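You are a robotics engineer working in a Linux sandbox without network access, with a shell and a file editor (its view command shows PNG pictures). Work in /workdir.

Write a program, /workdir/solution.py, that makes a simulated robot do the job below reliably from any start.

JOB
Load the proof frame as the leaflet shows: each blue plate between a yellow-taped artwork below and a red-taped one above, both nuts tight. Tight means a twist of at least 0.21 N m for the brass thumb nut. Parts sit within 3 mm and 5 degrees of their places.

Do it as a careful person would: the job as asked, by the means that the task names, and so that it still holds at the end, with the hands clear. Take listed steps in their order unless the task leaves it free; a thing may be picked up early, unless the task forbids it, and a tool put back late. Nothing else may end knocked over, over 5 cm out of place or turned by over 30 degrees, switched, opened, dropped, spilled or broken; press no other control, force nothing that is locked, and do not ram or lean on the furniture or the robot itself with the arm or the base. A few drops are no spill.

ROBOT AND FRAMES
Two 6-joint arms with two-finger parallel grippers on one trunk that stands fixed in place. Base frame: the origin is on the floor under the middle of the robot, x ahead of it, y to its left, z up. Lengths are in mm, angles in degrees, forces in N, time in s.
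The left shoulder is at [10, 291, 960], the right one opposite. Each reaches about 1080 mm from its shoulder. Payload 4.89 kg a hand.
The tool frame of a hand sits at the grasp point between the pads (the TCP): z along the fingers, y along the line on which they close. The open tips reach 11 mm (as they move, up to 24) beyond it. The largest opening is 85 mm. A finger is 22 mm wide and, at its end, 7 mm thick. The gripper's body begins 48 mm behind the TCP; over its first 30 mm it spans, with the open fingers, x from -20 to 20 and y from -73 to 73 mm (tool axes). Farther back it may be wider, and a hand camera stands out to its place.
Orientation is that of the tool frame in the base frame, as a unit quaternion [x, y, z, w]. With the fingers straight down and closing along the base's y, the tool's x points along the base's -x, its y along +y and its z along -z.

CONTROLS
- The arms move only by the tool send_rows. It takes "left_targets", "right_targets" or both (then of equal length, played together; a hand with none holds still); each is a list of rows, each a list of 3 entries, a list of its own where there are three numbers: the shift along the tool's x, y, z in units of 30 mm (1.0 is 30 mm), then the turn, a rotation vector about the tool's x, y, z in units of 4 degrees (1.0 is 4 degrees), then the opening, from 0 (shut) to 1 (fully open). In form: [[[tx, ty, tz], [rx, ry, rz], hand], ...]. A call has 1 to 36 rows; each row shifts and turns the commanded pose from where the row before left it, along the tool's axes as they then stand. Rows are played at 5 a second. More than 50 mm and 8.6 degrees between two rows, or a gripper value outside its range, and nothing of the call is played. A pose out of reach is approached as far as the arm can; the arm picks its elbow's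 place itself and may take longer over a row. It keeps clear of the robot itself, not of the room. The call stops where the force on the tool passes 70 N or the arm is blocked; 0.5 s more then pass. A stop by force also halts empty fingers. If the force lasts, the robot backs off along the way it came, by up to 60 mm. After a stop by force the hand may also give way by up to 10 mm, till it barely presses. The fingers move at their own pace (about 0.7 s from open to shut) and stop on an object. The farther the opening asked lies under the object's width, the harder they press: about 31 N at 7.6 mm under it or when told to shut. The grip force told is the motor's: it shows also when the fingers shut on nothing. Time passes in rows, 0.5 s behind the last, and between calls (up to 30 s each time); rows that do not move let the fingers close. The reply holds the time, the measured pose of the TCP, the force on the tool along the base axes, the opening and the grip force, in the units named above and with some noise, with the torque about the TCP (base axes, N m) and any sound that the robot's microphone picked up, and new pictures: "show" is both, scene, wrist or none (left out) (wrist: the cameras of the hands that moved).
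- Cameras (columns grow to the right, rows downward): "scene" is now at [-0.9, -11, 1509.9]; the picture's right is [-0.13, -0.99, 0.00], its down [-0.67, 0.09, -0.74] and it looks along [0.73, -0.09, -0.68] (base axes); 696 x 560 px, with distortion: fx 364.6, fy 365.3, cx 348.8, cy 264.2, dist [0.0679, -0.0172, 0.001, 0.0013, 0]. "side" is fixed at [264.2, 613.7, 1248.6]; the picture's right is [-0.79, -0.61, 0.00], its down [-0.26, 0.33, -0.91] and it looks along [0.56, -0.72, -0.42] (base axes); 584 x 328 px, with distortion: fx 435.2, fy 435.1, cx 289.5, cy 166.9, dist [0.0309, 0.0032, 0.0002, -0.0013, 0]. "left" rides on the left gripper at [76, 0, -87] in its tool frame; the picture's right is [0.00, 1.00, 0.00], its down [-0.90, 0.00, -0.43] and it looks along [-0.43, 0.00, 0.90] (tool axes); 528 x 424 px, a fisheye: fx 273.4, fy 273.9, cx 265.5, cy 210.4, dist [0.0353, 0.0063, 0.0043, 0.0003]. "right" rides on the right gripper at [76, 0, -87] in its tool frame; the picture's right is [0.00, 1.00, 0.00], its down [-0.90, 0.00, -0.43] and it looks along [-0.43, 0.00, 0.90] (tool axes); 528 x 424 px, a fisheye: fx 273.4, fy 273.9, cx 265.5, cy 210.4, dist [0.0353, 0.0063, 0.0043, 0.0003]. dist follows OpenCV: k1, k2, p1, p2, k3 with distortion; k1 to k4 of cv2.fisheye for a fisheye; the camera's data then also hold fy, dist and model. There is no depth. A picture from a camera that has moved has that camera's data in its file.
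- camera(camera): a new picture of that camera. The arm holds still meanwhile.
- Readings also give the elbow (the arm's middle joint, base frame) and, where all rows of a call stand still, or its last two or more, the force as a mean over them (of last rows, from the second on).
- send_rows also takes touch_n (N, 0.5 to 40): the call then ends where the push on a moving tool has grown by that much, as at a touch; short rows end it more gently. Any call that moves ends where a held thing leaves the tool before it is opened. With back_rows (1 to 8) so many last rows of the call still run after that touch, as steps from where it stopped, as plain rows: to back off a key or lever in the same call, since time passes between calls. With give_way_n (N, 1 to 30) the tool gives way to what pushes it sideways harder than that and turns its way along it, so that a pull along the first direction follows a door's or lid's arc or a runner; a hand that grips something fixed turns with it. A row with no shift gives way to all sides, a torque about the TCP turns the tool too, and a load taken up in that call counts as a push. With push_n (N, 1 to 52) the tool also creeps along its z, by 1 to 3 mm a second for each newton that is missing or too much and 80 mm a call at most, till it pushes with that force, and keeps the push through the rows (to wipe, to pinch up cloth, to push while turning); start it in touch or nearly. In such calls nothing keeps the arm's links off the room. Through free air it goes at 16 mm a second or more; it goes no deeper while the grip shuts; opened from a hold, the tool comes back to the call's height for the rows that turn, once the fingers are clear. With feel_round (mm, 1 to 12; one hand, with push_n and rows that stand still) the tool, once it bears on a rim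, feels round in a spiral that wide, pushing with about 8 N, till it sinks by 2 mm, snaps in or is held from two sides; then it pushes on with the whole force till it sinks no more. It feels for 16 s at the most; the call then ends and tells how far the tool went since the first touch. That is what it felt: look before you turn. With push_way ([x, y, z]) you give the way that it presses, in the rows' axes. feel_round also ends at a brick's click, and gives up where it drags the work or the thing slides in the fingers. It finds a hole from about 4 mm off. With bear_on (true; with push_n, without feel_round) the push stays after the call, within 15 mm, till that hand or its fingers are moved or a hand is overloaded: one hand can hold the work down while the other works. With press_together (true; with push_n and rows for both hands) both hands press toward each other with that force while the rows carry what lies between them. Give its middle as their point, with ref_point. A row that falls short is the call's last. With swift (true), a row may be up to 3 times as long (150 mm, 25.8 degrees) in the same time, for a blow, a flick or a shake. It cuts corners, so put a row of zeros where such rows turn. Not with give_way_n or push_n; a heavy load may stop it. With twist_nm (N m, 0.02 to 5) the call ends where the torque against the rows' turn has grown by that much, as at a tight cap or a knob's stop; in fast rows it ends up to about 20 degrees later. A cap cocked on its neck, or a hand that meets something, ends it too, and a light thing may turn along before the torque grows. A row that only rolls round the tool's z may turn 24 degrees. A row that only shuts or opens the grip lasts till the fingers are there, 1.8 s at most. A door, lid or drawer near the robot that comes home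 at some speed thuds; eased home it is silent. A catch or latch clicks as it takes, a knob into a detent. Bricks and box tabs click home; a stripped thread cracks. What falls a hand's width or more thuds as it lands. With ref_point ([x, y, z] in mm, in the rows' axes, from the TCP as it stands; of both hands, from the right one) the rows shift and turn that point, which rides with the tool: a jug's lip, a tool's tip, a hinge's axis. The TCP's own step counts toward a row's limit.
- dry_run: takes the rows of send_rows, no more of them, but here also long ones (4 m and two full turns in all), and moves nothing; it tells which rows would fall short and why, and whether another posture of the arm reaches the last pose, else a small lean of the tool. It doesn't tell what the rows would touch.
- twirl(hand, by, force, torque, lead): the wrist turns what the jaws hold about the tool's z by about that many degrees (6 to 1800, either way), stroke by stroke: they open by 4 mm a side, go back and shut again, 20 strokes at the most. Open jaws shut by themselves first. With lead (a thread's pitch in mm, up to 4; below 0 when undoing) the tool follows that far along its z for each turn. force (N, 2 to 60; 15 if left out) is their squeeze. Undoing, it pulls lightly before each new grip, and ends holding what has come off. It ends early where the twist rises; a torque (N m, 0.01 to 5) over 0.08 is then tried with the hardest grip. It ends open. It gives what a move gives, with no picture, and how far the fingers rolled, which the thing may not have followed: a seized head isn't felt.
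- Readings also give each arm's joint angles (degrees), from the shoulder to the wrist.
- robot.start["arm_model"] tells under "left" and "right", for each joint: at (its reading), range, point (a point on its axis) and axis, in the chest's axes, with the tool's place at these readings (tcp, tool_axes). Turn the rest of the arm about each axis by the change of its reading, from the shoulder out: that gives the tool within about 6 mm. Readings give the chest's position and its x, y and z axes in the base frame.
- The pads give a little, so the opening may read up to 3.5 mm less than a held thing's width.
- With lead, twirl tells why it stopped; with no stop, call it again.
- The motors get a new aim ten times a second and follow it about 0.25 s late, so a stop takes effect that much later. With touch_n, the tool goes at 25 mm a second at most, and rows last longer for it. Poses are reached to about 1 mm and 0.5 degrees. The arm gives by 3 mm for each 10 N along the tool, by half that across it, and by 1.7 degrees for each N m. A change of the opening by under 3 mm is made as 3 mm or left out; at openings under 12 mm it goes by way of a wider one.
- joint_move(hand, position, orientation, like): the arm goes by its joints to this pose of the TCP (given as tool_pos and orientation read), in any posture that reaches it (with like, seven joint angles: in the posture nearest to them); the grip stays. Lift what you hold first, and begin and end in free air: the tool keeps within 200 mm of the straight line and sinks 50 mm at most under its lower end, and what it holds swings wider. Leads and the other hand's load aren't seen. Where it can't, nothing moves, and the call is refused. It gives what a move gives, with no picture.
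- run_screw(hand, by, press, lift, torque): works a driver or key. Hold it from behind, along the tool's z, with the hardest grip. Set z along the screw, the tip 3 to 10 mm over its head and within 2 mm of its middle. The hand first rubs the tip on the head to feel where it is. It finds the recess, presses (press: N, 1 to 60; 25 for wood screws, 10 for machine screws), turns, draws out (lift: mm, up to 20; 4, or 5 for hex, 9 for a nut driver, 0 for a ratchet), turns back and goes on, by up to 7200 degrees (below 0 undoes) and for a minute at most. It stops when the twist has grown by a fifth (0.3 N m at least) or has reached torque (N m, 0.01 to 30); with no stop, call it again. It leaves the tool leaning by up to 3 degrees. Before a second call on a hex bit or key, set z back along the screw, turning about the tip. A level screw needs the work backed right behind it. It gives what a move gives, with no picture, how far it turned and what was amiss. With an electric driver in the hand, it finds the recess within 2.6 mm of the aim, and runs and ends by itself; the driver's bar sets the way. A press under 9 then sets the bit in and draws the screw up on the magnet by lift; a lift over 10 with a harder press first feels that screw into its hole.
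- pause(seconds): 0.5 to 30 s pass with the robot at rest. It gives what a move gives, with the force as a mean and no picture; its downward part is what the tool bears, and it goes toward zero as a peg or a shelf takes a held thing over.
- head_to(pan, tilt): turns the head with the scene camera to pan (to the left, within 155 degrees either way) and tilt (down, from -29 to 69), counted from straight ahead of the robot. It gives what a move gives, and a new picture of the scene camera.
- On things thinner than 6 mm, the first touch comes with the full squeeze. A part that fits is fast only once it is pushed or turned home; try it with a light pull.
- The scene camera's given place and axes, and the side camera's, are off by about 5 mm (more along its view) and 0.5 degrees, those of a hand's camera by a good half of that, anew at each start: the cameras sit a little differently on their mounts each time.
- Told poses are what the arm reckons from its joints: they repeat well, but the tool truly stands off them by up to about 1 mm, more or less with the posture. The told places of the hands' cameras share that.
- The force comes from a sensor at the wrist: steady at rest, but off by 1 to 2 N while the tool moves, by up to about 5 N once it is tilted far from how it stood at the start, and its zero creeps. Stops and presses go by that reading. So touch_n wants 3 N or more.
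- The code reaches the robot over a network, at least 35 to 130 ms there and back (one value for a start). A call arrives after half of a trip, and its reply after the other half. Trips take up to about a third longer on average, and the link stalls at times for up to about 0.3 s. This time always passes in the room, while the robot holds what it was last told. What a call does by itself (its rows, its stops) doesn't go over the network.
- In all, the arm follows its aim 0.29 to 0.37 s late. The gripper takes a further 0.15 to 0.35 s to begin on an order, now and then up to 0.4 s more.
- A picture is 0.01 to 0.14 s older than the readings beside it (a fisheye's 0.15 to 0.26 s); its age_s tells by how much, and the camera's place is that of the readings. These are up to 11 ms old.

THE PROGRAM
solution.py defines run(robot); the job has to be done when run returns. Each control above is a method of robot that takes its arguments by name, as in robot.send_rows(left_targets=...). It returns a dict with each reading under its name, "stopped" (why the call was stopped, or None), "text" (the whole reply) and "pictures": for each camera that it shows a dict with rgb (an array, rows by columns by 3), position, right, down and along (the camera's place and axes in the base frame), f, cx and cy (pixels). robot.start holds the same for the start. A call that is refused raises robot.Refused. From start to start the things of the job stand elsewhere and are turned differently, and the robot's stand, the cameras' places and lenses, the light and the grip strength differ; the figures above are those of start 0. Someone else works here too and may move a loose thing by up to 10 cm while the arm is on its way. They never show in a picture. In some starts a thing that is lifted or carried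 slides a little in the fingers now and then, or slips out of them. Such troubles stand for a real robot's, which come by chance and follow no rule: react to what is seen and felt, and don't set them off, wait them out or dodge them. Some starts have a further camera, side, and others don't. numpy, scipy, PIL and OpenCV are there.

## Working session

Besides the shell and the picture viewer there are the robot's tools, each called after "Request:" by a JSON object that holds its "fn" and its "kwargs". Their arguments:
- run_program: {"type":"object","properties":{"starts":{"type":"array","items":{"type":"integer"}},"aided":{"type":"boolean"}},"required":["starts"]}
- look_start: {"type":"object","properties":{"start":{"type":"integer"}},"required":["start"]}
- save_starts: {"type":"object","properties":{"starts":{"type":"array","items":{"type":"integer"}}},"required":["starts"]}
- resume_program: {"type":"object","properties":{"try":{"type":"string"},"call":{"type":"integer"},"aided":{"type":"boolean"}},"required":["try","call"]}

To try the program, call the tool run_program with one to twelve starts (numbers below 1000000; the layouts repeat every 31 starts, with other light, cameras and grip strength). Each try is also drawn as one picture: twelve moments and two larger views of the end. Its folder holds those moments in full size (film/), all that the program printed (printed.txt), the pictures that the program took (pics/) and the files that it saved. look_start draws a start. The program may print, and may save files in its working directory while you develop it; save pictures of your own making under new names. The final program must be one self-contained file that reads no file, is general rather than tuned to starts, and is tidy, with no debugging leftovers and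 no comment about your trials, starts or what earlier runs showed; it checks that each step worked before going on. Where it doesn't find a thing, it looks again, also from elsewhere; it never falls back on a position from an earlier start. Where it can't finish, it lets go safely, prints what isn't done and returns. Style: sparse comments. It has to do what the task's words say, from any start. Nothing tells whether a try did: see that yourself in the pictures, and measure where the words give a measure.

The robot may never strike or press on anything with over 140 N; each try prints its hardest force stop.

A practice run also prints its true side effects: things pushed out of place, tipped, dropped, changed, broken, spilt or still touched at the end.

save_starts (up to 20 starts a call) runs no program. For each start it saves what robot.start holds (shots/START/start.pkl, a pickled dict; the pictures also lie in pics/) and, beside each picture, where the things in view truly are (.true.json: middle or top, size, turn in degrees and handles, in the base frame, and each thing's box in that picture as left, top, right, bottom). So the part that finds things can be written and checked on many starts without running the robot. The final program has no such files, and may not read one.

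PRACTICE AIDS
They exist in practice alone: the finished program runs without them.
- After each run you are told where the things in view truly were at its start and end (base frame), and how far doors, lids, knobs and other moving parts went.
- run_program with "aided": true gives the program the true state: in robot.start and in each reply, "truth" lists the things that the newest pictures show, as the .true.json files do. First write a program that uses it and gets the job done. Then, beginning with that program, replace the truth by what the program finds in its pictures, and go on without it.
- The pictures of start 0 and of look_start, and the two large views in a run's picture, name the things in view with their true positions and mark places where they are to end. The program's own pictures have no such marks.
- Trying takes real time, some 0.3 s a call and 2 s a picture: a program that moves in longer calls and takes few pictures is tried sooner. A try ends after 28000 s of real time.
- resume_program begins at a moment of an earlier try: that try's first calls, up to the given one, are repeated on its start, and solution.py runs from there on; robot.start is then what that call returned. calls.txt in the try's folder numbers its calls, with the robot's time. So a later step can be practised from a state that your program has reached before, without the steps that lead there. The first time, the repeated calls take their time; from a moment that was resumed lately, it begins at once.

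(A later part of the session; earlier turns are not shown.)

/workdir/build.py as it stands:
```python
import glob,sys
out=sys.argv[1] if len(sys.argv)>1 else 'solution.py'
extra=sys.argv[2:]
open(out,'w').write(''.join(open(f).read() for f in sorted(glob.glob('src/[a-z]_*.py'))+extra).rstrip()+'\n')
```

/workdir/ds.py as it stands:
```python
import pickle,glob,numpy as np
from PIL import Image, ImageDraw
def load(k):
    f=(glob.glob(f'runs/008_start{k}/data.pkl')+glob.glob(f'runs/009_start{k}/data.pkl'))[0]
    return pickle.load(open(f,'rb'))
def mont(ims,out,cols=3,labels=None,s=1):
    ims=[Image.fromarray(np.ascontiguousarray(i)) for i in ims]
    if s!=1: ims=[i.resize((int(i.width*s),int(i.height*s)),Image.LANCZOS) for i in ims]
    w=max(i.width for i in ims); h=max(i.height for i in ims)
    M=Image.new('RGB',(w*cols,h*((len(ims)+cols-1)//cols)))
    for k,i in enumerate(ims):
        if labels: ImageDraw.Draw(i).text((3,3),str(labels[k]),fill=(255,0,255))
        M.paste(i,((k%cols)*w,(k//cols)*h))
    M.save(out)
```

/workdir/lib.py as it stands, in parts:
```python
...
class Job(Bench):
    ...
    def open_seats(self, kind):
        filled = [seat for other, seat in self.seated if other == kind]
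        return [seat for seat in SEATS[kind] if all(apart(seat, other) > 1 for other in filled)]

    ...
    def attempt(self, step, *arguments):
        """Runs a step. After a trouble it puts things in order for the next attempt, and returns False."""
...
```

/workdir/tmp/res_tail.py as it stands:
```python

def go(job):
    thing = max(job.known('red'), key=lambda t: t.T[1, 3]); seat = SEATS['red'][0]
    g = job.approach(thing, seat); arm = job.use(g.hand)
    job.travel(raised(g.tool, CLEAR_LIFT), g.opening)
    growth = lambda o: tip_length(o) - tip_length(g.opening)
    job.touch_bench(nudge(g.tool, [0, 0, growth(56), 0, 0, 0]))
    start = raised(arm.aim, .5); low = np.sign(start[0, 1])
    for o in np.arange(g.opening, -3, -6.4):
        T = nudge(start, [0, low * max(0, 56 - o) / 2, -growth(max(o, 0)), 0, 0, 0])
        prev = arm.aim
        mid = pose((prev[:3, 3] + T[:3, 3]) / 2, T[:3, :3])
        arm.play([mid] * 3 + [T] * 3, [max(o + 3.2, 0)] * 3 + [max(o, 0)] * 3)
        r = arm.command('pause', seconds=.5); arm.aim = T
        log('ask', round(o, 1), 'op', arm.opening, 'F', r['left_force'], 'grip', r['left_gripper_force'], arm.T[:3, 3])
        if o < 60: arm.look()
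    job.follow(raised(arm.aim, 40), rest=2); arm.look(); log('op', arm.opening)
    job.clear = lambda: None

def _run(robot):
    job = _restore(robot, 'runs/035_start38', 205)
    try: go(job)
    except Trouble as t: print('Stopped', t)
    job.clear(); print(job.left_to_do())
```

```bash
cd /workdir && sed -n 291,560p src/g_job.py; cat res.py lg.sh dbg.py inject.py
```

```text
                self.push(thing, plan)
            self.inspect(thing, plan)
            looked_with = self.arm.hand
        return None

    def take(self, thing, grasp):
        """Grips a thing and lifts it."""
        arm, width = self.use(grasp.hand), grip_width(thing.kind, grasp.hold)
        self.travel(raised(grasp.tool, CLEAR_LIFT), grasp.opening)
        self.loose.remove(thing)
        if apply(grasp.tool, gripper_points(round(width)))[:, 2].min() < arm.level + 1.5 and grasp.tool[0, 3] > self.front:
            self.pinch_off_bench(thing, grasp)
        elif arm.feel(grasp.tool, 5, 4):
            raise Trouble(f'something is in the way at the {NAME[thing.kind]}')
        if by_faces(thing.kind, grasp.hold):
            self.stand_up(thing, grasp)
        arm.grip(0, 5)
        if not arm.grips(width):
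            raise Trouble(f'the grip missed the {NAME[thing.kind]}')
        # The jaws centre the thing; along them it stays where it was.
        slip = (inverse(grasp.tool) @ arm.T)[:3, 3] * [1, 0, 1]
        arm.held, arm.hold = thing, grasp.hold @ pose(slip)
        self.follow(raised(arm.aim, 15), touch_n=12)
        self.follow(raised(arm.aim, 15), rest=2)
        self.check_hold()

    def check_hold(self):
        """Measures how the held thing lies in the fingers. Returns the picture."""
        arm, kind = self.arm, self.arm.held.kind
        if not arm.keeps_hold():
            raise Trouble(f'the {NAME[kind]} slipped out')
        view = arm.look()
        if kind in LAYERS and arm.holds_flat():
            T, share = max((refit([view], kind, arm.carried(), reaches) for reaches in ((8, 4, 2), (30, 16, 8, 4, 2))),
                           key=lambda f: f[1])
            if share > .55:
                arm.hold = inverse(T) @ arm.T
        return view

    def release(self):
        arm = self.arm
        thing, thing.T = arm.held, arm.carried()
        arm.grip(arm.opening + 10, 5)
        arm.held = None
        self.loose.append(thing)
        self.follow(raised(arm.aim, 65), rest=2)

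    def set_aside(self, seat):
        arm = self.arm
        grasp = self.to_rest(arm.held, seat, hands=[arm.hand], holding=True)
        if not grasp:
            raise Trouble(f'there is no room for the {NAME[arm.held.kind]}')
        thing = arm.held
        tool = grasp.goal @ (arm.hold if thing.kind in ROUND else tipped(thing.kind, arm.hold[None], grasp.goal)[0])
        self.travel(raised(tool, CLEAR_LIFT))
        arm.feel(raised(tool, -20 if arm.hold[2, 2] > .3 and thing.kind in LAYERS else -10), 4, 2)
        if by_faces(thing.kind, arm.hold):
            across = (grasp.goal - tool)[:3, 3] @ grasp.goal[:3, 1] * grasp.goal[:3, 1]
            shares = np.repeat(np.linspace(0, 1, 8), 2)
            arm.play([shifted(arm.aim, s * (across + 12 * UP)) for s in shares], 16 + 60 * shares)
        self.release()
        thing.T = grasp.goal

    def insert(self, seat, grasp):
        """Lowers the held thing into its seat. False if it does not go in."""
        arm, kind = self.arm, self.arm.held.kind
        seat = inverse(self.base.T) @ grasp.goal

        def goal():
            return self.base.T @ seat @ arm.hold

        def height():
            return (arm.T - goal())[2, 3]

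        self.travel(raised(goal(), CLEAR_LIFT))
        for spiral in (3.5, 6, 10):
            if not self.check_base([self.check_hold()]):
                self.find_base()
                self.travel(raised(goal(), CLEAR_LIFT))
            if not self.to_seat(arm.held, seat, hands=[arm.hand], holding=True):
                return False
            self.follow(raised(goal(), 29), rest=2)
            arm.feel(raised(goal(), -3), 4.5, 2)
            if height() > (ENGAGED[kind] if kind in LAYERS else 2):
                arm.press(9, feel_round=spiral)
            if height() < ENGAGED[kind] and arm.keeps_hold():
                return True
            self.follow(raised(arm.aim, CLEAR_LIFT - height()))
            self.follow(raised(goal(), CLEAR_LIFT), rest=2)
        return False

    def lies_right(self, thing, seat):
        """Whether a part that has just been let go is seen in its seat."""
        T = self.base.T @ seat
        if thing.kind == 'pin':
            return is_filled(self.arm.look(), raised(T, 16))
        if thing.kind == 'lid':
            view = self.look_from(T[:3, 3] + (-50, 0, 155))
            T, share = fit([view], T, OUTLINE['lid'], (0, 1, 2, 4, 5))
        else:
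            T, share = refit([self.arm.look()], thing.kind, T)
        error = inverse(self.base.T @ seat) @ T
        if share > .5:
            thing.T = T
        ends = apply(error, [(x * SIZE[thing.kind][0], 0, 0) for x in (-.43, .43)])
        return share > .5 and norm(error[:2, 3]) < 2.5 and ends[:, 2].max() < 5.5

    def open_seats(self, kind):
        filled = [seat for other, seat in self.seated if other == kind]
        return [seat for seat in SEATS[kind] if all(apart(seat, other) > 1 for other in filled)]

    def bring(self, kind):
        """Brings one part to its seat, or a step nearer to it."""
        seats = self.open_seats(kind)
        if len(self.known(kind)) < len(seats):
            self.sweep(kind)
        end = max if self.arm.hand == 'left' else min
        strays = [thing for thing in self.known(kind) if not self.in_holder(thing)]
        thing = end(strays or self.known(kind), key=lambda thing: thing.T[1, 3])
        seat = end(seats, key=lambda seat: (self.base.T @ seat)[1, 3])
        self.wanted, self.last_seen = thing, thing.T[:3, 3]
        for _ in range(3):
            grasp = self.approach(thing, seat)
            if grasp:
                break
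            thing = self.in_the_way(thing, seat)
            seat = self.open_seats(thing.kind)[0]
        else:
            raise Trouble(f'there is no way to get at the {NAME[kind]}')
        self.take(thing, grasp)
        grasp = thing.kind == kind and self.to_seat(thing, seat, hands=[self.arm.hand], holding=True)
        if not (grasp and self.insert(seat, grasp)):
            self.set_aside(seat)
            return
        self.release()
        if not self.lies_right(thing, seat):
            raise Trouble(f'the {NAME[kind]} is not in its seat')
        self.loose.remove(thing)
        self.seated.append((kind, seat))

    def recover(self):
        """Frees the hand after a trouble and looks round afresh."""
        arm = self.arm
        if arm.keeps_hold():
            self.set_aside(self.open_seats(arm.held.kind)[0])
        else:
            if arm.held:
                self.last_seen = arm.T[:3, 3]
            arm.held = None
            if arm.asked < arm.opening - 2 or arm.opening < 5:
                arm.grip(arm.opening + 10, 5)
        self.scan(self.look_from(np.r_[self.last_seen[:2] + (-40, 0), arm.level + 210], most_lean=10), self.stage)

    def attempt(self, step, *arguments):
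        """Runs a step. After a trouble it puts things in order for the next attempt, and returns False."""
        for action in (functools.partial(step, *arguments), self.recover):
            try:
                action()
                return action != self.recover
            except (Trouble, self.robot.Refused) as trouble:
                print(f'Trying again: {trouble}')
        return False

    def load(self):
        for self.stage in SEATS:
            self.last_seen = self.base.T[:3, 3] - (100, 0, 0)
            patience = len(SEATS[self.stage]) + PATIENCE
            while self.open_seats(self.stage):
                if patience <= 0:
                    raise Trouble(f'a {NAME[self.stage]} would not go into its seat')
                patience -= 1 if self.attempt(self.bring, self.stage) else 2
        for _ in range(PATIENCE // 2):
            for seat in self.slack_nuts()[:1]:
                self.attempt(self.tighten, seat)

    def slack_nuts(self):
        slack = [seat for seat in SEATS['nut'] if all(apart(seat, other) > 1 for other in self.tight)]
        return sorted(slack, key=lambda seat: apart(self.base.T @ seat, self.arm.T))

    def left_to_do(self):
        parts = [f'{len(self.open_seats(kind))} x {NAME[kind]}' for kind in SEATS if self.open_seats(kind)]
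        return parts + [f'tightening {len(self.slack_nuts())} x thumb nut'] * bool(self.slack_nuts())

    def nut_home(self, seat):
        return self.base.T @ flat(*seat[:2, 3], NUT_HOME)

    def over_nut(self, seat):
        """The hand, and its most upright pose, for turning a nut that is home."""
        p = apply(self.nut_home(seat), (0, 0, 4.5 + tip_length(SIZE['nut'][1])))
        for lean in range(12):
            for hand in self.hands():
                back = (SHOULDER[hand] - p)[:2]
                T = nudge(hand_pose(p - 18 * UP, 0, lean * back / norm(back)), [0, 0, -18, 0, 0, 0])
                if spare_reach(hand, T, 20) > 3:
                    return hand, T
        raise Trouble('a stud is out of reach')

    def nut_gap(self, seat):
        """How far a nut is seen to stand above its home."""
        self.travel(raised(self.over_nut(seat)[1], 50), 44)
        view = self.arm.look()
        self.check_base([view])
        T, share = fit([view], raised(self.nut_home(seat), 4), OUTLINE['nut'], (2,))
        if share < .25:
            raise Trouble('a thumb nut is not seen on its stud')
        return np.clip((T - self.nut_home(seat))[2, 3], 0, 8)

    def tighten(self, seat):
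        """Runs a nut down and proves its twist."""
        arm = self.use(self.over_nut(seat)[0])
        gap = self.nut_gap(seat)
        home = self.over_nut(seat)[1]
        self.follow(raised(home, gap + 20), rest=1)
        if arm.feel(raised(home, gap), 5, 4):
            raise Trouble('something is in the way at a thumb nut')
        for _ in range(6):
            arm.command('twirl', hand=arm.hand, by=1080, lead=1.25, torque=.2)
            arm.asked = arm.opening
            T = raised(home, max((arm.T - home)[2, 3], 0))
            if (arm.stopped or (T - home)[2, 3] < 1) and self.wrench(T, PROOF_TWIST):
                self.wrench(T, LAST_TWIST)
                break
        else:
            raise Trouble('a thumb nut does not get tight')
        if self.nut_gap(seat) > 3:
            raise Trouble('a thumb nut has stuck above the lid')
        self.tight.append(seat)

    def wrench(self, T, twist):
        """Turns a nut slowly with the hardest grip. True if it bore the twist."""
        arm = self.arm
        arm.move(nudge(T, [0, 0, 0, 0, 0, -20]), rest=1)
        unloaded = arm.moment
        arm.grip(0, 6)
        if not arm.grips(SIZE['nut'][1]):
            raise Trouble('a thumb nut is not on its stud')
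        twist += np.clip((arm.moment - unloaded) @ T[:3, 2], -.1, .1)
        slipped = arm.play([nudge(arm.aim, [0, 0, 0, 0, 0, 2 * k]) for k in range(1, 36)], twist_nm=float(twist))
        arm.grip(44, 5)
        return not slipped

    def clear(self):
        """Lets go of whatever is held and takes the hands away."""
        arm = self.arm
        with contextlib.suppress(Trouble, self.robot.Refused):
            if arm.held:
                self.set_aside(self.open_seats(arm.held.kind)[0])
        with contextlib.suppress(Trouble, self.robot.Refused):
            if arm.held:
                arm.feel(raised(arm.aim, arm.level - 5 - arm.lowest(arm.aim)))
                self.release()
            self.travel(PARKED[arm.hand], 85)


def run(robot):
    job = Job(robot)
    try:
        job.survey()
        job.load()
    except (Trouble, robot.Refused) as trouble:
        print(f'Stopped: {trouble}')
    job.clear()
    to_do = job.left_to_do()
    print('Not done: ' + ', '.join(to_do) if to_do else 'The frame is loaded and both nuts are tight.')
"""python res.py runs/X call [script.py]: builds a solution that goes on from a saved state; script defines go(job)"""
import sys, subprocess
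body = open(sys.argv[3]).read() if len(sys.argv) > 3 else 'def go(job):\n    job.load()\n'
open('tmp/res_tail.py', 'w').write('\n' + body + f"""
def _run(robot):
    job = _restore(robot, {sys.argv[1]!r}, {int(sys.argv[2])})
    try: go(job)
    except Trouble as t: print('Stopped', t)
    job.clear(); print(job.left_to_do())
""")
subprocess.run([sys.executable, 'build.py', 'solution.py', 'dbg.py', 'tmp/res_tail.py'])
#!/bin/bash
# lg.sh run from to [pattern]: compact log
awk -v a=$2 -v b=$3 '{c=substr($1,2)+0} c>=a && c<=b' runs/$1/log.txt | grep -E "${4:-.}" | grep -v "  base True" | sed -E 's/ +/ /g; s/ [0-9]+s\]/]/; s/stopped in row ([0-9]+) \([a-z ]+\): /r\1 /; s/the force on the tool changed by as much as was asked.*/touch/; s/; the commanded.*//; s/send_rows //; s/-0\.([] ])/0\1/g; s/\.0([] ,])/\1/g; s/([0-9])\.([] ])/\1\2/g' | cut -c1-${W:-175}


import time as _time, traceback as _tb, pickle as _pk
np.set_printoptions(precision=1, suppress=True, linewidth=200)
_LOG = []
_N = {'calls': 0, 'pics': 0, 'clock': 0}
def log(*a):
    line = f"[{_N['calls']} p{_N['pics']} {_N['clock']:.0f}s] " + ' '.join(str(x) for x in a)
    open('log.txt', 'a').write(line + '\n')
def _p(T): return f"{T[:3,3]} y{yaw_of(T):.1f} t{tilt_of(T):.1f}"
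def _t(T):
    y, l = yaw_and_lean(T); return f"{T[:3,3]} y{y:.0f} l{l}"
class _Robot:
    def __init__(s, r): s.r = r; s.start = r.start; s.Refused = r.Refused
    def __getattr__(s, name):
        def call(**kw):
            rep = getattr(s.r, name)(**kw); _N['calls'] += 1; _N['clock'] = rep.get('clock', _N['clock'])
            _N['pics'] += len(rep.get('pictures') or {})
            if rep.get('pictures'): _N['truth'] = rep.get('truth')
            opts = {k: v for k, v in kw.items() if 'targets' not in k and k != 'push_way'}
            if rep.get('stopped') or name == 'twirl':
                h = kw.get('hand') or ('left' if 'left_targets' in kw else 'right')
                log('   ', name, opts, rep[h + '_tool_pos'], 'F', rep[h + '_force'], 'op', rep[h + '_opening'], str(rep.get('stopped'))[:110], rep.get('fingers rolled', ''))
            extra = [l for l in rep.get('text', '').split('\n') if any(w in l.lower() for w in ('sound', 'heard', 'thud', 'short', 'reach'))]
            if extra: log('    TEXT', extra)
            return rep
        return call
def _wrap(cls, name, after=None, before=None):
    f = getattr(cls, name)
    def g(self, *a, **k):
        if before: log(before(self, *a, **k))
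        r = f(self, *a, **k)
        if after:
            s = after(self, r, *a, **k)
            if s: log(s)
        return r
    setattr(cls, name, g)
_refit = refit
_QUIET = [0]
def refit(views, kind, T, reaches=(8, 4, 2)):
    r = _refit(views, kind, T, reaches)
    if not _QUIET[0]:
        d = inverse(T) @ r[0]; log('  refit', kind, _p(r[0]), 'd', d[:3, 3], turn_vector(d[:3, :3]), round(r[1], 2))
    return r
_find = find
def find(view, kind, *a, **k):
    _QUIET[0] += 1; r = _find(view, kind, *a, **k); _QUIET[0] -= 1
    if r and (_N['calls'] > 45 or kind in ('base', 'lid', 'holder')): log('  find', kind, [f'{_p(T)} s{s:.2f}' for T, s in r])
    return r
_wrap(Bench, 'calibrate', lambda s, r: f'calibrated {s.arm.hand} {s.arm.mount[:3,3]} base {_p(s.base.T)}')
_wrap(Bench, 'survey', lambda s, r: 'survey ' + '; '.join(f'{t.kind} {_p(t.T)}' for t in s.fixtures + s.loose if t.kind != 'pin'))
_wrap(Bench, 'check_base', lambda s, r, *v: f'  base {r} {_p(s.base.T)}')
_wrap(Bench, 'sweep', None, lambda s, *a: f'SWEEP {a}')
_wrap(Job, 'plan', lambda s, g, t, seat: 'NO PLAN' if not g else f'PUSH {t.kind} {_p(t.T)} -> {g.hand} {_t(g.tools[0])} goal {_p(g.goal)}' if isinstance(g, Push) else f'plan {t.kind} {_p(t.T)} -> {g.hand} c{g.cost:.0f} {_t(g.tool)} o{g.opening:.0f} hold{g.hold[:3,3]} goal {_p(g.goal)} end {_t(g.goal @ g.hold)}')
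_wrap(Bench, 'look_round', lambda s, r, t: f'  look_round {t.kind} {r} {middle_of(t)} axis {t.T[:3,2]*10}')
_wrap(Bench, 'count_pins', lambda s, r: f'  count_pins {len(s.known("pin"))}')
_locate = locate
def locate(*a):
    r = _locate(*a); log('  locate', a[1], _p(r[0]), round(r[1], 2)); return r
_likeliest = likeliest
def likeliest(*a):
    r = _likeliest(*a); log('  likeliest', a[1], [(g[0].round().tolist(), g[1].round(1).tolist()) for g in r]); return r
_wrap(Job, 'take', lambda s, r, t, seat: f'  took {t.kind} op {s.arm.opening} hold {s.arm.hold[:3,3]}')
_wrap(Job, 'set_aside', None, lambda s, *a: 'SET ASIDE')
_wrap(Job, 'recover', None, lambda s, *a: 'RECOVER')
def _ins(s, r, seat, g):
    if not s.arm.held: return
    e = inverse(g.goal) @ s.arm.carried(); return f'  insert {r} err {e[:3,3]} {turn_vector(e[:3,:3])}'
_wrap(Job, 'insert', _ins)
_wrap(Job, 'lies_right', lambda s, r, t, seat: f'  lies_right {t.kind} {r} {(inverse(s.base.T @ seat) @ t.T)[:3,3]}')
_wrap(Job, 'wrench', lambda s, r, T, tw: f'  wrench {tw} {r} z {s.arm.T[2,3]:.1f}')
_wrap(Job, 'nut_gap', lambda s, r, seat: f'  nut gap {r:.1f}')
def _lk(s, v):
    with open('views.pkl', 'ab') as f: _pk.dump((_N['pics'], s.hand, s.T, s.mount, s.opening, s.held and s.held.kind, s.hold), f)
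_wrap(Arm, 'look', _lk)
def _save(s, step, *a):
    th = lambda t: (t.kind, t.T)
    st = dict(call=_N['calls'], hand=s.arm.hand, arms={h: (a.mount, a.level, a.asked) for h, a in s.arms.items()}, base=s.base.T, fixtures=[th(t) for t in s.fixtures],
              loose=[th(t) for t in s.loose], seated=s.seated, tight=s.tight, wall=s.wall, front=s.front, looks=[(h, v.tool) for h, v in s.lookouts])
    with open('states.pkl', 'ab') as f: _pk.dump(st, f)
    return f'== {step.__name__} {a[0] if isinstance(a[0], str) else a[0][:3, 3]}'
_wrap(Job, 'attempt', None, _save)
def _restore(robot, folder, call):
    with open(f'/workdir/{folder}/states.pkl', 'rb') as f:
        st = _pk.load(f)
        while st['call'] != call: st = _pk.load(f)
    robot.start['pictures'] = {h: robot.r.camera(camera=h)['pictures'][h] for h in HANDS}
    j = Job(robot); _N['calls'] = call + 2; _N['pics'] = 2
    for h, a in j.arms.items(): a.mount, a.level, a.asked = st['arms'][h]
    j.arm = j.arms[st['hand']]; j.base = Thing('base', st['base'])
    j.fixtures, j.loose = ([Thing(*t) for t in st[k]] for k in ('fixtures', 'loose'))
    j.holder = [t for t in j.fixtures if t.kind == 'holder'][0]
    j.seated, j.tight, j.wall, j.front = st['seated'], st['tight'], st['wall'], st['front']
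    import types
    j.lookouts = [(h, types.SimpleNamespace(tool=T)) for h, T in st.get('looks', [])]
    j.last_seen = j.base.T[:3, 3]
    return j
_T = Trouble.__init__
def _ti(self, *a): log('TROUBLE', *a); _T(self, *a)
Trouble.__init__ = _ti
_run = run
def run(robot):
    t0 = _time.time()
    try: _run(_Robot(robot))
    except Exception: log(_tb.format_exc()); raise
    finally: log('end', round(_time.time() - t0), 'cpu', round(_time.process_time()))

# test harness: lets held things fall
_rng = None; _TAKES = collections.Counter(); _ARMED = [None]
_take0 = Job.take
def _take(self, thing, seat):
    global _rng
    if _rng is None: _rng = np.random.default_rng(int(self.base.T[0, 3] * 10 + self.base.T[1, 3]) + _SEED)
    key = thing.kind, len(self.open_seats(thing.kind)); _ARMED[0] = None
    drop = _TAKES[key] == 0 and _rng.random() < _CHANCE.get(thing.kind, 0)
    _TAKES[key] += 1
    _take0(self, thing, seat)
    if drop: _ARMED[0] = 'lift' if _rng.random() < .15 else 'carry'
Job.take = _take
_move0 = Arm.move
def _move(self, *goals, step=40., rest=0, **options):
    if _ARMED[0] and self.held:
        way = self.path(goals, step); far = apart(way[-1], self.aim) > 40
        if far or _ARMED[0] == 'lift':
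            k = int(_rng.uniform(0, len(way) - .5)) if _ARMED[0] == 'carry' else 0
            _ARMED[0] = None; way = (way + [way[-1]] * 4)[:k + 4]; asked = self.asked
            self.play(way, [asked] * k + [min(85, self.opening + 20)] * 4); self.grip(0, 5)
            log('INJECTED DROP', self.held.kind, self.T[:3, 3])
            raise Trouble('dropped')
    return _move0(self, *goals, step=step, rest=rest, **options)
Arm.move = _move
if _KINDS:
    for _k in list(SEATS):
        if _k not in _KINDS: SEATS[_k] = []
    Job.slack_nuts = lambda s: []
```

```bash
cd /workdir && cp -r src old/src_v5 && ./lg.sh 035_start38 195 260 "==|TROUBLE|plan|PUSH|SWEEP" | head -30; cat > tmp/go_red.py <<'E'
def go(job):
    job.stage = 'red'
    job.last_seen = job.base.T[:3, 3] - (100, 0, 0)
    for _ in range(8):
        if job.open_seats('red'):
            job.attempt(job.bring, 'red')
E
python res.py runs/035_start38 205 tmp/go_red.py
```

```text
[205 p52] == bring red
[205 p52] plan red [958.1 201.7 749.7] y-91 t18.6 -> left c53 [959.6 260.5 761.1] y89 l[0.1 4 ] o70 hold[-58.7 -3.3 11.3] goal [909 184.5 754.6] y-90.2 t0 end [905.9 243.2 765
[208 p53] plan red [958 202.3 750.1] y-91.2 t18.6 -> left c53 [959.7 261 761.1] y89 l[0.1 4 ] o70 hold[-58.6 -3.2 11.1] goal [909 184.5 754.6] y-90.2 t0 end [906 243.2 765.7] 
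[215 p53] TROUBLE the grip missed the red-taped artwork
[219 p54] == bring red
[219 p54] SWEEP ('red',)
[236 p62] TROUBLE a red-taped artwork is nowhere in sight
[238 p63] == bring red
[238 p63] SWEEP ('red',)
[255 p71] TROUBLE a red-taped artwork is nowhere in sight
[257 p72] == bring red
[257 p72] SWEEP ('red',)
```

Request:
{"fn": "resume_program", "kwargs": {"try": "035_start38", "call": 205}}

```text
start 38: the program ran to its end; ended at 614 s after 79 calls; force stops 0; side effects: none; picture: runs/037_start38/film.png
truly, at the start (base frame, mm): proof frame base middle [814.0, -168.0, 771.0], turned -86.0 degrees; yellow-taped lower artwork middle [733.0, 172.0, 755.0], turned -90.0 degrees; red-taped upper artwork middle [959.0, 202.0, 751.0], turned -91.0 degrees; small blue test plate middle [805.0, 185.0, 754.0], turned -90.0 degrees; register pin middle [700.0, 27.0, 757.0], turned -90.0 degrees; register pin middle [700.0, -18.0, 757.0], turned -90.0 degrees; yellow-taped lower artwork middle [906.0, -469.0, 755.0], turned -93.0 degrees; red-taped upper artwork middle [805.0, -485.0, 755.0], turned -90.0 degrees; small blue test plate middle [727.0, -499.0, 754.0], turned -92.0 degrees; register pin middle [700.0, -63.0, 757.0], turned -90.0 degrees; register pin middle [700.0, -108.0, 757.0], turned -90.0 degrees; orange light meter middle [683.0, -338.0, 750.0], turned 155.0 degrees; clear pressure lid middle [940.0, -150.0, 758.0], turned -90.0 degrees; brass thumb nut middle [704.0, -245.0, 747.0], turned -107.0 degrees; brass thumb nut middle [707.0, -196.0, 747.0], turned -86.0 degrees
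truly, at the end (base frame, mm): proof frame base middle [814.0, -168.0, 771.0], turned -86.0 degrees; yellow-taped lower artwork middle [807.0, -74.0, 770.0], turned -86.0 degrees; red-taped upper artwork middle [806.0, -74.0, 774.0], turned -86.0 degrees; small blue test plate middle [806.0, -73.0, 772.0], turned -86.0 degrees; register pin middle [818.0, -12.0, 770.0], turned -115.0 degrees; register pin middle [827.0, -134.0, 770.0], turned -41.0 degrees; yellow-taped lower artwork middle [821.0, -263.0, 770.0], turned -86.0 degrees; red-taped upper artwork middle [820.0, -263.0, 774.0], turned -86.0 degrees; small blue test plate middle [821.0, -263.0, 772.0], turned -86.0 degrees; register pin middle [832.0, -201.0, 770.0], turned -131.0 degrees; register pin middle [841.0, -323.0, 770.0], turned -55.0 degrees; orange light meter middle [814.0, -169.0, 763.0], turned 70.0 degrees; clear pressure lid middle [940.0, -150.0, 758.0], turned -90.0 degrees; brass thumb nut middle [704.0, -245.0, 747.0], turned -107.0 degrees; brass thumb nut middle [707.0, -196.0, 747.0], turned -86.0 degrees; red mesh tin middle [755.0, 690.0, 749.0], turned -90.0 degrees
Trying again: the grip missed the red-taped artwork
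['1 x lid', '2 x thumb nut', 'tightening 2 x thumb nut']
```

```bash
cd /workdir && W=230 ./lg.sh 037_start38 0 999 | head -70
```

```text
[207 p2] == bring red
[207 p2] PUSH red [958.1 201.7 749.7] y-91 t18.6 -> left [911.6 266.6 779.8] y-41 l[ 3 -2.6] goal [971.2 200.4 740.6] y-102.7 t0.0
[213 p5] refit red [958.1 202.2 750.2] y-91.1 t18.9 d [-0.4 -0.2 0.5] [-0.3 0 -0.1] 0.98
[213 p5] PUSH red [958.1 202.2 750.2] y-91.1 t18.9 -> left [911.7 267 780.4] y-41 l[ 3 -2.6] goal [971.2 200.8 740.6] y-102.7 t0.0
[221 p6] refit red [972.2 201.8 748.1] y-93 t15.1 d [-1.2 0.7 7.5] [-15.1 -1.4 9.7] 0.93
[221 p6] PUSH red [972.2 201.8 748.1] y-93 t15.1 -> left [986.6 117.5 766.8] y-53 l[-13.2 17.6] goal [964.1 262.8 740.6] y-67.8 t0.0
[225 p6] {'touch_n': 3} [986.4, 117.5, 765.8] F [-0.7, 1.5, 0.2] op 0 r10 touch
[230 p7] refit red [963.9 264.2 740.5] y-73.1 t0.2 d [-1.3 0.4 -0.2] [-0.2 0.1 -5.3] 1.0
[230 p7] plan red [963.9 264.2 740.5] y-73.1 t0.2 -> left c31 [963.7 264.8 760.8] y-73 l[-0.6 1.9] o70 hold[-0.7 -0.1 20.3] goal [909 184.5 754.6] y89.8 t0 end [909.1 183.9 774.9] y90 l[ 0.2 -2.1]
[234 p7] {'touch_n': 3} [963.8, 264.5, 756.1] F [-0.4, 0.8, 1.7] op 69.8 r10 touch
[236 p7] {} [965, 264.4, 766.7] F [-1.6, -0.5, 6.2] op 0 r4 the held thing left the tool
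[236 p7] TROUBLE the grip missed the red-taped artwork
[236 p7] RECOVER
[240 p8] find red ['[987.6 272.2 740.5] y-70.9 t0.3 s1.00']
[240 p8] == bring red
[240 p8] plan red [987.6 272.2 740.5] y-70.9 t0.3 -> left c45 [986.6 275.1 762.3] y109 l[-3.9 11.3] o70 hold[-3.1 0.1 21.8] goal [909 184.5 754.6] y-90.2 t0 end [909.1 187.6 776.4] y90 l[ 0.2 11.8]
[243 p9] refit red [987.6 272.8 740.7] y-70.7 t0.5 d [-0.6 0.2 0.2] [0.4 0.3 0.1] 1.0
[243 p9] plan red [987.6 272.8 740.7] y-70.7 t0.5 -> left c46 [986.4 276.2 762.3] y109 l[-4 11.3] o70 hold[-3.6 0.2 21.5] goal [909 184.5 754.6] y-90.2 t0 end [909.2 188.2 776.2] y90 l[ 0.6 12.1]
[248 p9] {'touch_n': 3} [986.5, 275.5, 757.6] F [-0.2, 0.9, 1.4] op 70.6 r8 touch
[253 p10] refit red [986.8 273 771.1] y-70.7 t3.5 d [ 0.2 -0.1 0.6] [-0.3 -4 -0.2] 1.0
[253 p10] refit red [986.8 273 771.1] y-70.7 t3.5 d [ 0.2 -0.1 0.6] [-0.3 -4 -0.2] 1.0
[253 p10] took red op 56.2 hold [-1.8 0.1 20.4]
[257 p11] refit red [806.5 -73.5 808.8] y-85.9 t0.1 d [0 0 0] [-0.1 0 0 ] 0.99
[257 p11] refit red [806.5 -73.5 808.8] y-85.9 t0.1 d [0 0 0] [-0.1 0 0 ] 0.99
[259 p11] {'touch_n': 4.5} [805.9, -71.8, 794.1] F [0.4, 0, 1] op 56.2 r16 touch
[259 p11] insert True err [-0.1 -0.5 0.1] [0.1 0.1 0.1]
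[262 p12] refit red [806.1 -73.6 773.5] y-85.9 t0.6 d [ 0.3 -0.3 -0.1] [ 0.5 0.4 -0.1] 0.95
[262 p12] lies_right red True [ 0.3 -0.3 -0.1]
[262 p12] == bring red
[262 p12] plan red [ 805.8 -484.8 753.9] y-89.8 t0.3 -> right c48 [ 805.7 -473.7 769.8] y90 l[0 16] o70 hold[-11.1 0 16 ] goal [ 820.2 -262.8 773.6] y-85.8 t0 end [ 819.5 -251.8 789.6] y94 l[-1 15.7]
[266 p13] refit red [ 805.5 -484.2 754 ] y-89.8 t0.4 d [-0.6 -0.3 0.5] [ 0.2 0.5 0 ] 1.0
[266 p13] plan red [ 805.5 -484.2 754 ] y-89.8 t0.4 -> right c39 [ 805.5 -480.1 769.9] y90 l[0 16] o70 hold[-4.2 0.1 15.9] goal [ 820.2 -262.8 773.2] y-85.8 t0 end [ 820 -258.7 789.1] y94 l[-0.8 16.2]
[274 p14] refit red [ 805.3 -483.9 784 ] y-89.8 t0.3 d [0 0.1 0.4] [-0.2 0.2 0.1] 1.0
[274 p14] refit red [ 805.3 -483.9 784 ] y-89.8 t0.3 d [0 0.1 0.4] [-0.2 0.2 0.1] 1.0
[274 p14] took red op 56.2 hold [-4 0 16.2]
[278 p15] refit red [ 820.2 -262.6 808.6] y-85.9 t0.2 d [ 0.1 0 0.2] [-0.1 -0.2 0 ] 0.99
[278 p15] refit red [ 820.2 -262.6 808.6] y-85.9 t0.2 d [ 0.1 0 0.2] [-0.1 -0.2 0 ] 0.99
[280 p15] {'touch_n': 4.5} [820.8, -258.3, 793.3] F [0.9, -1, 1.5] op 56.2 r16 touch
[280 p15] insert True err [-0.5 0.9 4.1] [-0.1 0 0.3]
[283 p16] refit red [ 820.8 -262.3 773.4] y-85.9 t0.6 d [ 0.1 -0.1 0.2] [-0.6 -0.1 -0.3] 0.98
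[283 p16] lies_right red True [ 0.1 -0.1 0.2]
[284 p16] end 260 cpu 57
```

```bash
cd /workdir && python res.py runs/035_start38 219 tmp/go_red.py
```

```text
(no output)
```

Request:
{"fn": "resume_program", "kwargs": {"try": "035_start38", "call": 219}}

```text
start 38: the program ran to its end; ended at 1480 s after 73 calls; force stops 0; side effects: none; picture: runs/038_start38/film.png
truly, at the start (base frame, mm): proof frame base middle [814.0, -168.0, 771.0], turned -86.0 degrees; yellow-taped lower artwork middle [733.0, 172.0, 755.0], turned -90.0 degrees; red-taped upper artwork middle [959.0, 202.0, 751.0], turned -91.0 degrees; small blue test plate middle [805.0, 185.0, 754.0], turned -90.0 degrees; register pin middle [700.0, 27.0, 757.0], turned -90.0 degrees; register pin middle [700.0, -18.0, 757.0], turned -90.0 degrees; yellow-taped lower artwork middle [906.0, -469.0, 755.0], turned -93.0 degrees; red-taped upper artwork middle [805.0, -485.0, 755.0], turned -90.0 degrees; small blue test plate middle [727.0, -499.0, 754.0], turned -92.0 degrees; register pin middle [700.0, -63.0, 757.0], turned -90.0 degrees; register pin middle [700.0, -108.0, 757.0], turned -90.0 degrees; orange light meter middle [683.0, -338.0, 750.0], turned 155.0 degrees; clear pressure lid middle [940.0, -150.0, 758.0], turned -90.0 degrees; brass thumb nut middle [704.0, -245.0, 747.0], turned -107.0 degrees; brass thumb nut middle [707.0, -196.0, 747.0], turned -86.0 degrees
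truly, at the end (base frame, mm): 
Trying again: there is no way to get at the red-taped artwork
Trying again: there is no way to get at the red-taped artwork
Trying again: there is no way to get at the red-taped artwork
Trying again: there is no way to get at the red-taped artwork
Trying again: there is no way to get at the red-taped artwork
Trying again: there is no way to get at the red-taped artwork
Trying again: there is no way to get at the red-taped artwork
Trying again: there is no way to get at the red-taped artwork
['2 x red-taped artwork', '1 x lid', '2 x thumb nut', 'tightening 2 x thumb nut']
```

```bash
cd /workdir && W=230 ./lg.sh 038_start38 0 999 | head -50; tail -1 runs/038_start38/log.txt
```

```text
[221 p2] == bring red
[221 p2] SWEEP ('red',)
[223 p3] find nut ['[ 706.7 -196 740.6] y0 t0 s0.96', '[ 704.1 -245.5 740.6] y0 t0 s0.96']
[223 p3] refit nut [ 704.2 -245.5 740.6] y0 t0 d [ 0.3 -0.6 0 ] [0 0 0] 0.96
[223 p3] refit nut [ 706.7 -196 740.6] y0 t0 d [ 1.4 -0.5 0 ] [0 0 0] 0.96
[223 p3] find red ['[ 805.4 -486 754.2] y-89.9 t0.2 s0.93']
[223 p3] refit red [ 805.5 -486.2 754.1] y-89.9 t0.3 d [ 1.3 -0.3 0.2] [-0.1 0 -0.1] 0.93
[225 p4] find nut ['[ 706.6 -195.9 740.6] y0 t0 s1.00', '[ 704.1 -245.2 740.6] y0 t0 s1.00']
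[225 p4] refit nut [ 706.6 -195.9 740.6] y0 t0 d [-0.2 0 0 ] [0 0 0] 1.0
[225 p4] refit nut [ 704.1 -245.2 740.6] y0 t0 d [0 0.3 0 ] [0 0 0] 1.0
[227 p5] find nut ['[ 706.1 -195.9 740.6] y0 t0 s1.00']
[227 p5] refit nut [ 706.1 -195.9 740.6] y0 t0 d [-0.4 0.1 0 ] [0 0 0] 1.0
[227 p5] refit nut [ 703.6 -245.2 740.6] y0 t0 d [-0.6 0 0 ] [0 0 0] 1.0
[227 p5] find red ['[1008.2 199.4 744.8] y89.4 t179.7 s0.97', '[989.1 199.6 744.7] y-90.6 t179.7 s0.97']
[227 p5] NO PLAN
[229 p6] refit red [988 200.4 746.1] y-91 t179.6 d [-0.8 1.1 -1.4] [-0.5 0.4 0.4] 1.0
[229 p6] NO PLAN
[229 p6] PUSH red [988 200.4 746.1] y-91 t179.6 -> left [1003.1 119.4 766.7] y-51 l[-18.9 23.3] goal [976.4 260.7 740.6] y-65.4 t0.0
[229 p6] NO PLAN
[231 p7] refit red [1007.4 200.2 745.8] y88.9 t179.6 d [ 0.9 -0.7 -1 ] [ 0.5 -0.2 0.5] 1.0
[231 p7] NO PLAN
[231 p7] PUSH red [1007.4 200.2 745.8] y88.9 t179.6 -> left [1045.8 257.5 766.8] y-1 l[-22 0.4] goal [990.7 197.6 740.6] y111.6 t0.0
[231 p7] NO PLAN
[233 p8] refit red [988.3 200.4 745.8] y-90.9 t179.5 d [0 -0.3 0.3] [-0.1 -0.1 -0.1] 1.0
[233 p8] NO PLAN
[233 p8] PUSH red [988.3 200.4 745.8] y-90.9 t179.5 -> left [1003.5 119.5 766.7] y-51 l[-18.9 23.3] goal [976.6 260.8 740.6] y-65.3 t0.0
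[233 p8] TROUBLE there is no way to get at the red-taped artwork
[233 p8] RECOVER
[235 p9] find red ['[1007.5 199.9 745.7] y88.9 t179.9 s1.00', '[988.3 200.3 745.8] y-91.1 t179.9 s1.00']
[235 p9] refit red [988.3 200.3 745.8] y-91 t179.9 d [0.1 0 0 ] [ 0.4 0 0.2] 1.0
[235 p9] refit red [1007.5 199.9 745.7] y88.9 t179.9 d [-0.3 0 0.1] [-0.3 0 0 ] 1.0
[235 p9] == bring red
[235 p9] NO PLAN
[237 p10] refit red [988.5 200.5 746.1] y-91 t179.9 d [-0.2 -0.2 -0.3] [ 0.1 -0.1 -0.1] 1.0
[237 p10] NO PLAN
[237 p10] PUSH red [988.5 200.5 746.1] y-91 t179.9 -> left [972.7 284.3 766.8] y-131 l[-14.4 -16.6] goal [991.8 165.3 740.6] y-76.3 t0.0
[237 p10] NO PLAN
[239 p11] refit red [1007.7 199.7 745.7] y89 t179.4 d [-0.3 0.2 0 ] [ 0.5 0 0 ] 1.0
[239 p11] NO PLAN
[239 p11] PUSH red [1007.7 199.7 745.7] y89 t179.4 -> left [1046 257 766.8] y-1 l[-22 0.4] goal [990.9 197 740.6] y111.7 t0.0
[239 p11] NO PLAN
[241 p12] refit red [988.6 200.3 746.1] y-90.9 t179.9 d [ 0.2 -0.1 -0.1] [0 0.1 0 ] 1.0
[241 p12] NO PLAN
[241 p12] PUSH red [988.6 200.3 746.1] y-90.9 t179.9 -> left [972.7 284 766.8] y-131 l[-14.4 -16.6] goal [992 165.1 740.6] y-76.3 t0.0
[241 p12] TROUBLE there is no way to get at the red-taped artwork
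[241 p12] RECOVER
[243 p13] find red ['[988.5 200.2 745.9] y-90.9 t179.6 s1.00', '[1007.7 199.9 745.7] y89.1 t179.6 s1.00']
[243 p13] refit red [988.5 200.2 745.8] y-90.9 t179.6 d [0.1 0.1 0.3] [-0.3 -0.2 0 ] 1.0
[243 p13] refit red [1007.7 199.9 745.7] y89.1 t179.6 d [ 0.2 0 0 ] [-0.2 0.3 -0.1] 1.0
[243 p13] == bring red
[292 p37 1480s] end 9438 cpu 8766
```

```bash
cd /workdir; ls runs/038_start38/pics | head -12; cat tmp/last.py; cat rv.py; cat ed.py; cat t_plan.py
```

```text
259_left.json
259_left.png
260_left.json
260_left.png
261_right.json
261_right.png
263_left.json
263_left.png
266_left.json
266_left.png
268_left.json
268_left.png
import sys; sys.path.insert(0,'.')
from rv import *
import ds,re
ims=[];lab=[]
for a in sys.argv[1:]:
    run,p=a.split(':'); V=Views('runs/'+run); ims.append(V.rgb(int(p))); lab.append(a)
ds.mont(ims,'tmp/m.png',min(3,len(ims)),lab,s=1 if len(ims)<=6 else .8)
"""load views of a run: V=views('runs/016_start0'); V[p] -> View"""
import glob,json,pickle,numpy as np
from PIL import Image
from lib import *
class Views:
    def __init__(s,run):
        s.files=[f for f in sorted(glob.glob(run+'/pics/*.png')) if '/000_' not in f]; s.meta={}
        with open(run+'/views.pkl','rb') as f:
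            while True:
                try: m=pickle.load(f); s.meta[m[0]]=m
                except EOFError: break
        s.files=s.files[len(s.files)-max(s.meta):] if len(s.files)>max(s.meta) else s.files
    def rgb(s,p): return np.array(Image.open(s.files[p-1]).convert('RGB'))
    def __getitem__(s,p):
        d=json.load(open(s.files[p-1][:-3]+'json')); d['rgb']=s.rgb(p)
        if p not in s.meta: return View(d)
        m=s.meta[p]; return View(d,m[2],m[3],m[4])
if __name__=='__main__':
    import sys,ds
    V=Views(sys.argv[1]); ps=[int(a) for a in sys.argv[2:]]
    ds.mont([V.rgb(p) for p in ps],'tmp/m.png',min(3,len(ps)),ps,s=1 if len(ps)<=4 else .8)
def sub(path, old, new, count=1):
    s = open(path).read()
    assert s.count(old) >= 1, (path, old)
    open(path, 'w').write(s.replace(old, new, count))
def between(path, a, b, new):
    s = open(path).read()
    i = s.index(a); j = s.index(b, i) if b else len(s)
    open(path, 'w').write(s[:i] + new + s[j:])
A, B, C, D, E, F, G = ('src/' + n + '.py' for n in ('a_geom', 'b_view', 'c_parts', 'd_arm', 'e_plan', 'f_bench', 'g_job'))
from dv import *
import time,types
KEY={'yellow':'yellow','red':'red-t','blue':'blue','nut':'nut','meter':'meter','lid':'lid'}
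def world(k,tr=None):
    from fake import Fake
    j=Job(Fake(0)); tr=tr or alltruth(k)
    b=[t for t in tr if 'base' in t['name']][0]; lid=[t for t in tr if 'lid' in t['name']][0]['centre']
    j.base=Thing('base',flat(*b['centre'][:2],740,b['yaw'])); j.holder=Thing('holder',flat(lid[0]-240,lid[1]+110,740,90))
    st=flat(*lid[:2],740,-90); j.wall=lid[1]-265; j.front=lid[0]-315
    j.fixtures=[j.holder,Thing('stand',st),Thing('leaflet',st@LEAFLET_BEHIND_STAND)]+[Thing('rack',flat(lid[0]-135,lid[1]+335*s,740)) for s in (-1,1)]
    j.loose=[Thing('pin',j.holder.T@pose((x,0,0))) for x in SOCKETS]
    for kind,key in KEY.items():
        for t in tr:
            if key in t['name']:
                c=np.array(t['centre'],float); T=flat(*c,t['yaw']); tilt=t.get('tilt',0)
                if tilt>15: T=T@pose(R=turn([-tilt,0,0]))
                elif tilt>3:
                    ry=lid[1]+335*np.sign(c[1]-lid[1]); T=T@pose(R=turn([0,tilt*np.sign(ry-c[1]),0]))
                T=T@pose((0,0,-SIZE[kind][2]/2))
                if tilt<=3: T[2,3]=754 if T[2,3]>748 else 740
                j.loose.append(Thing(kind,T))
    return j
def desc(g,thing):
    y,l=yaw_and_lean(g.tool); y2,l2=yaw_and_lean(g.goal@g.hold)
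    return f"{g.hand[0].upper()}{g.cost:.0f}[y{y:.0f} l{l[0]:.0f},{l[1]:.0f} x{g.hold[0,3]:.0f} o{g.opening:.0f}]"
def sim(j,verbose=True):
    out=[];bad=0
    for kind in SEATS:
        seats=list(SEATS[kind]); o=[]; j.stage=kind
        for _ in range(14):
            if not seats: break
            end=max if j.arm.hand=='left' else min
            thing=end(j.known(kind),key=lambda t:t.T[1,3]); seat=end(seats,key=lambda s:(j.base.T@s)[1,3])
            g=j.plan(thing,seat)
            if not g: o.append(f'FAIL{thing.T[:3,3].round()}'); j.loose.remove(thing); seats=[s for s in seats if s is not seat]; continue
            if isinstance(g,Push): o.append(f'PUSH{g.hand[0]}[{thing.T[:2,3].round()} {yaw_of(thing.T):.0f}->{g.goal[:2,3].round()} {yaw_of(g.goal):.0f}]'); thing.T=g.goal
            elif apart(g.goal,j.base.T@seat)<1: j.loose.remove(thing); j.seated.append((kind,seat)); seats=[s for s in seats if s is not seat]; o.append(desc(g,thing) if g.cost>50 else g.hand[0].upper())
            else: o.append('relay'+desc(g,thing)+f'->{g.goal[:2,3].round()}'); thing.T=g.goal
            j.arm=j.arms[g.hand]
        out.append(kind+' '+' '.join(o))
    return ' | '.join(out)
if __name__=='__main__':
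    for k in map(int,sys.argv[1:]):
        t0=time.time(); j=world(abs(k)%100); j.base.T=j.base.T@flat(0,0,0,180*(k>=100)); print(k,sim(j),round(time.time()-t0))
```

```bash
cd /workdir; python tmp/last.py 038_start38:5 038_start38:6 038_start38:9; cat ds.py | head -30
```

```text
import pickle,glob,numpy as np
from PIL import Image, ImageDraw
def load(k):
    f=(glob.glob(f'runs/008_start{k}/data.pkl')+glob.glob(f'runs/009_start{k}/data.pkl'))[0]
    return pickle.load(open(f,'rb'))
def mont(ims,out,cols=3,labels=None,s=1):
    ims=[Image.fromarray(np.ascontiguousarray(i)) for i in ims]
    if s!=1: ims=[i.resize((int(i.width*s),int(i.height*s)),Image.LANCZOS) for i in ims]
    w=max(i.width for i in ims); h=max(i.height for i in ims)
    M=Image.new('RGB',(w*cols,h*((len(ims)+cols-1)//cols)))
    for k,i in enumerate(ims):
        if labels: ImageDraw.Draw(i).text((3,3),str(labels[k]),fill=(255,0,255))
        M.paste(i,((k%cols)*w,(k//cols)*h))
    M.save(out)
```

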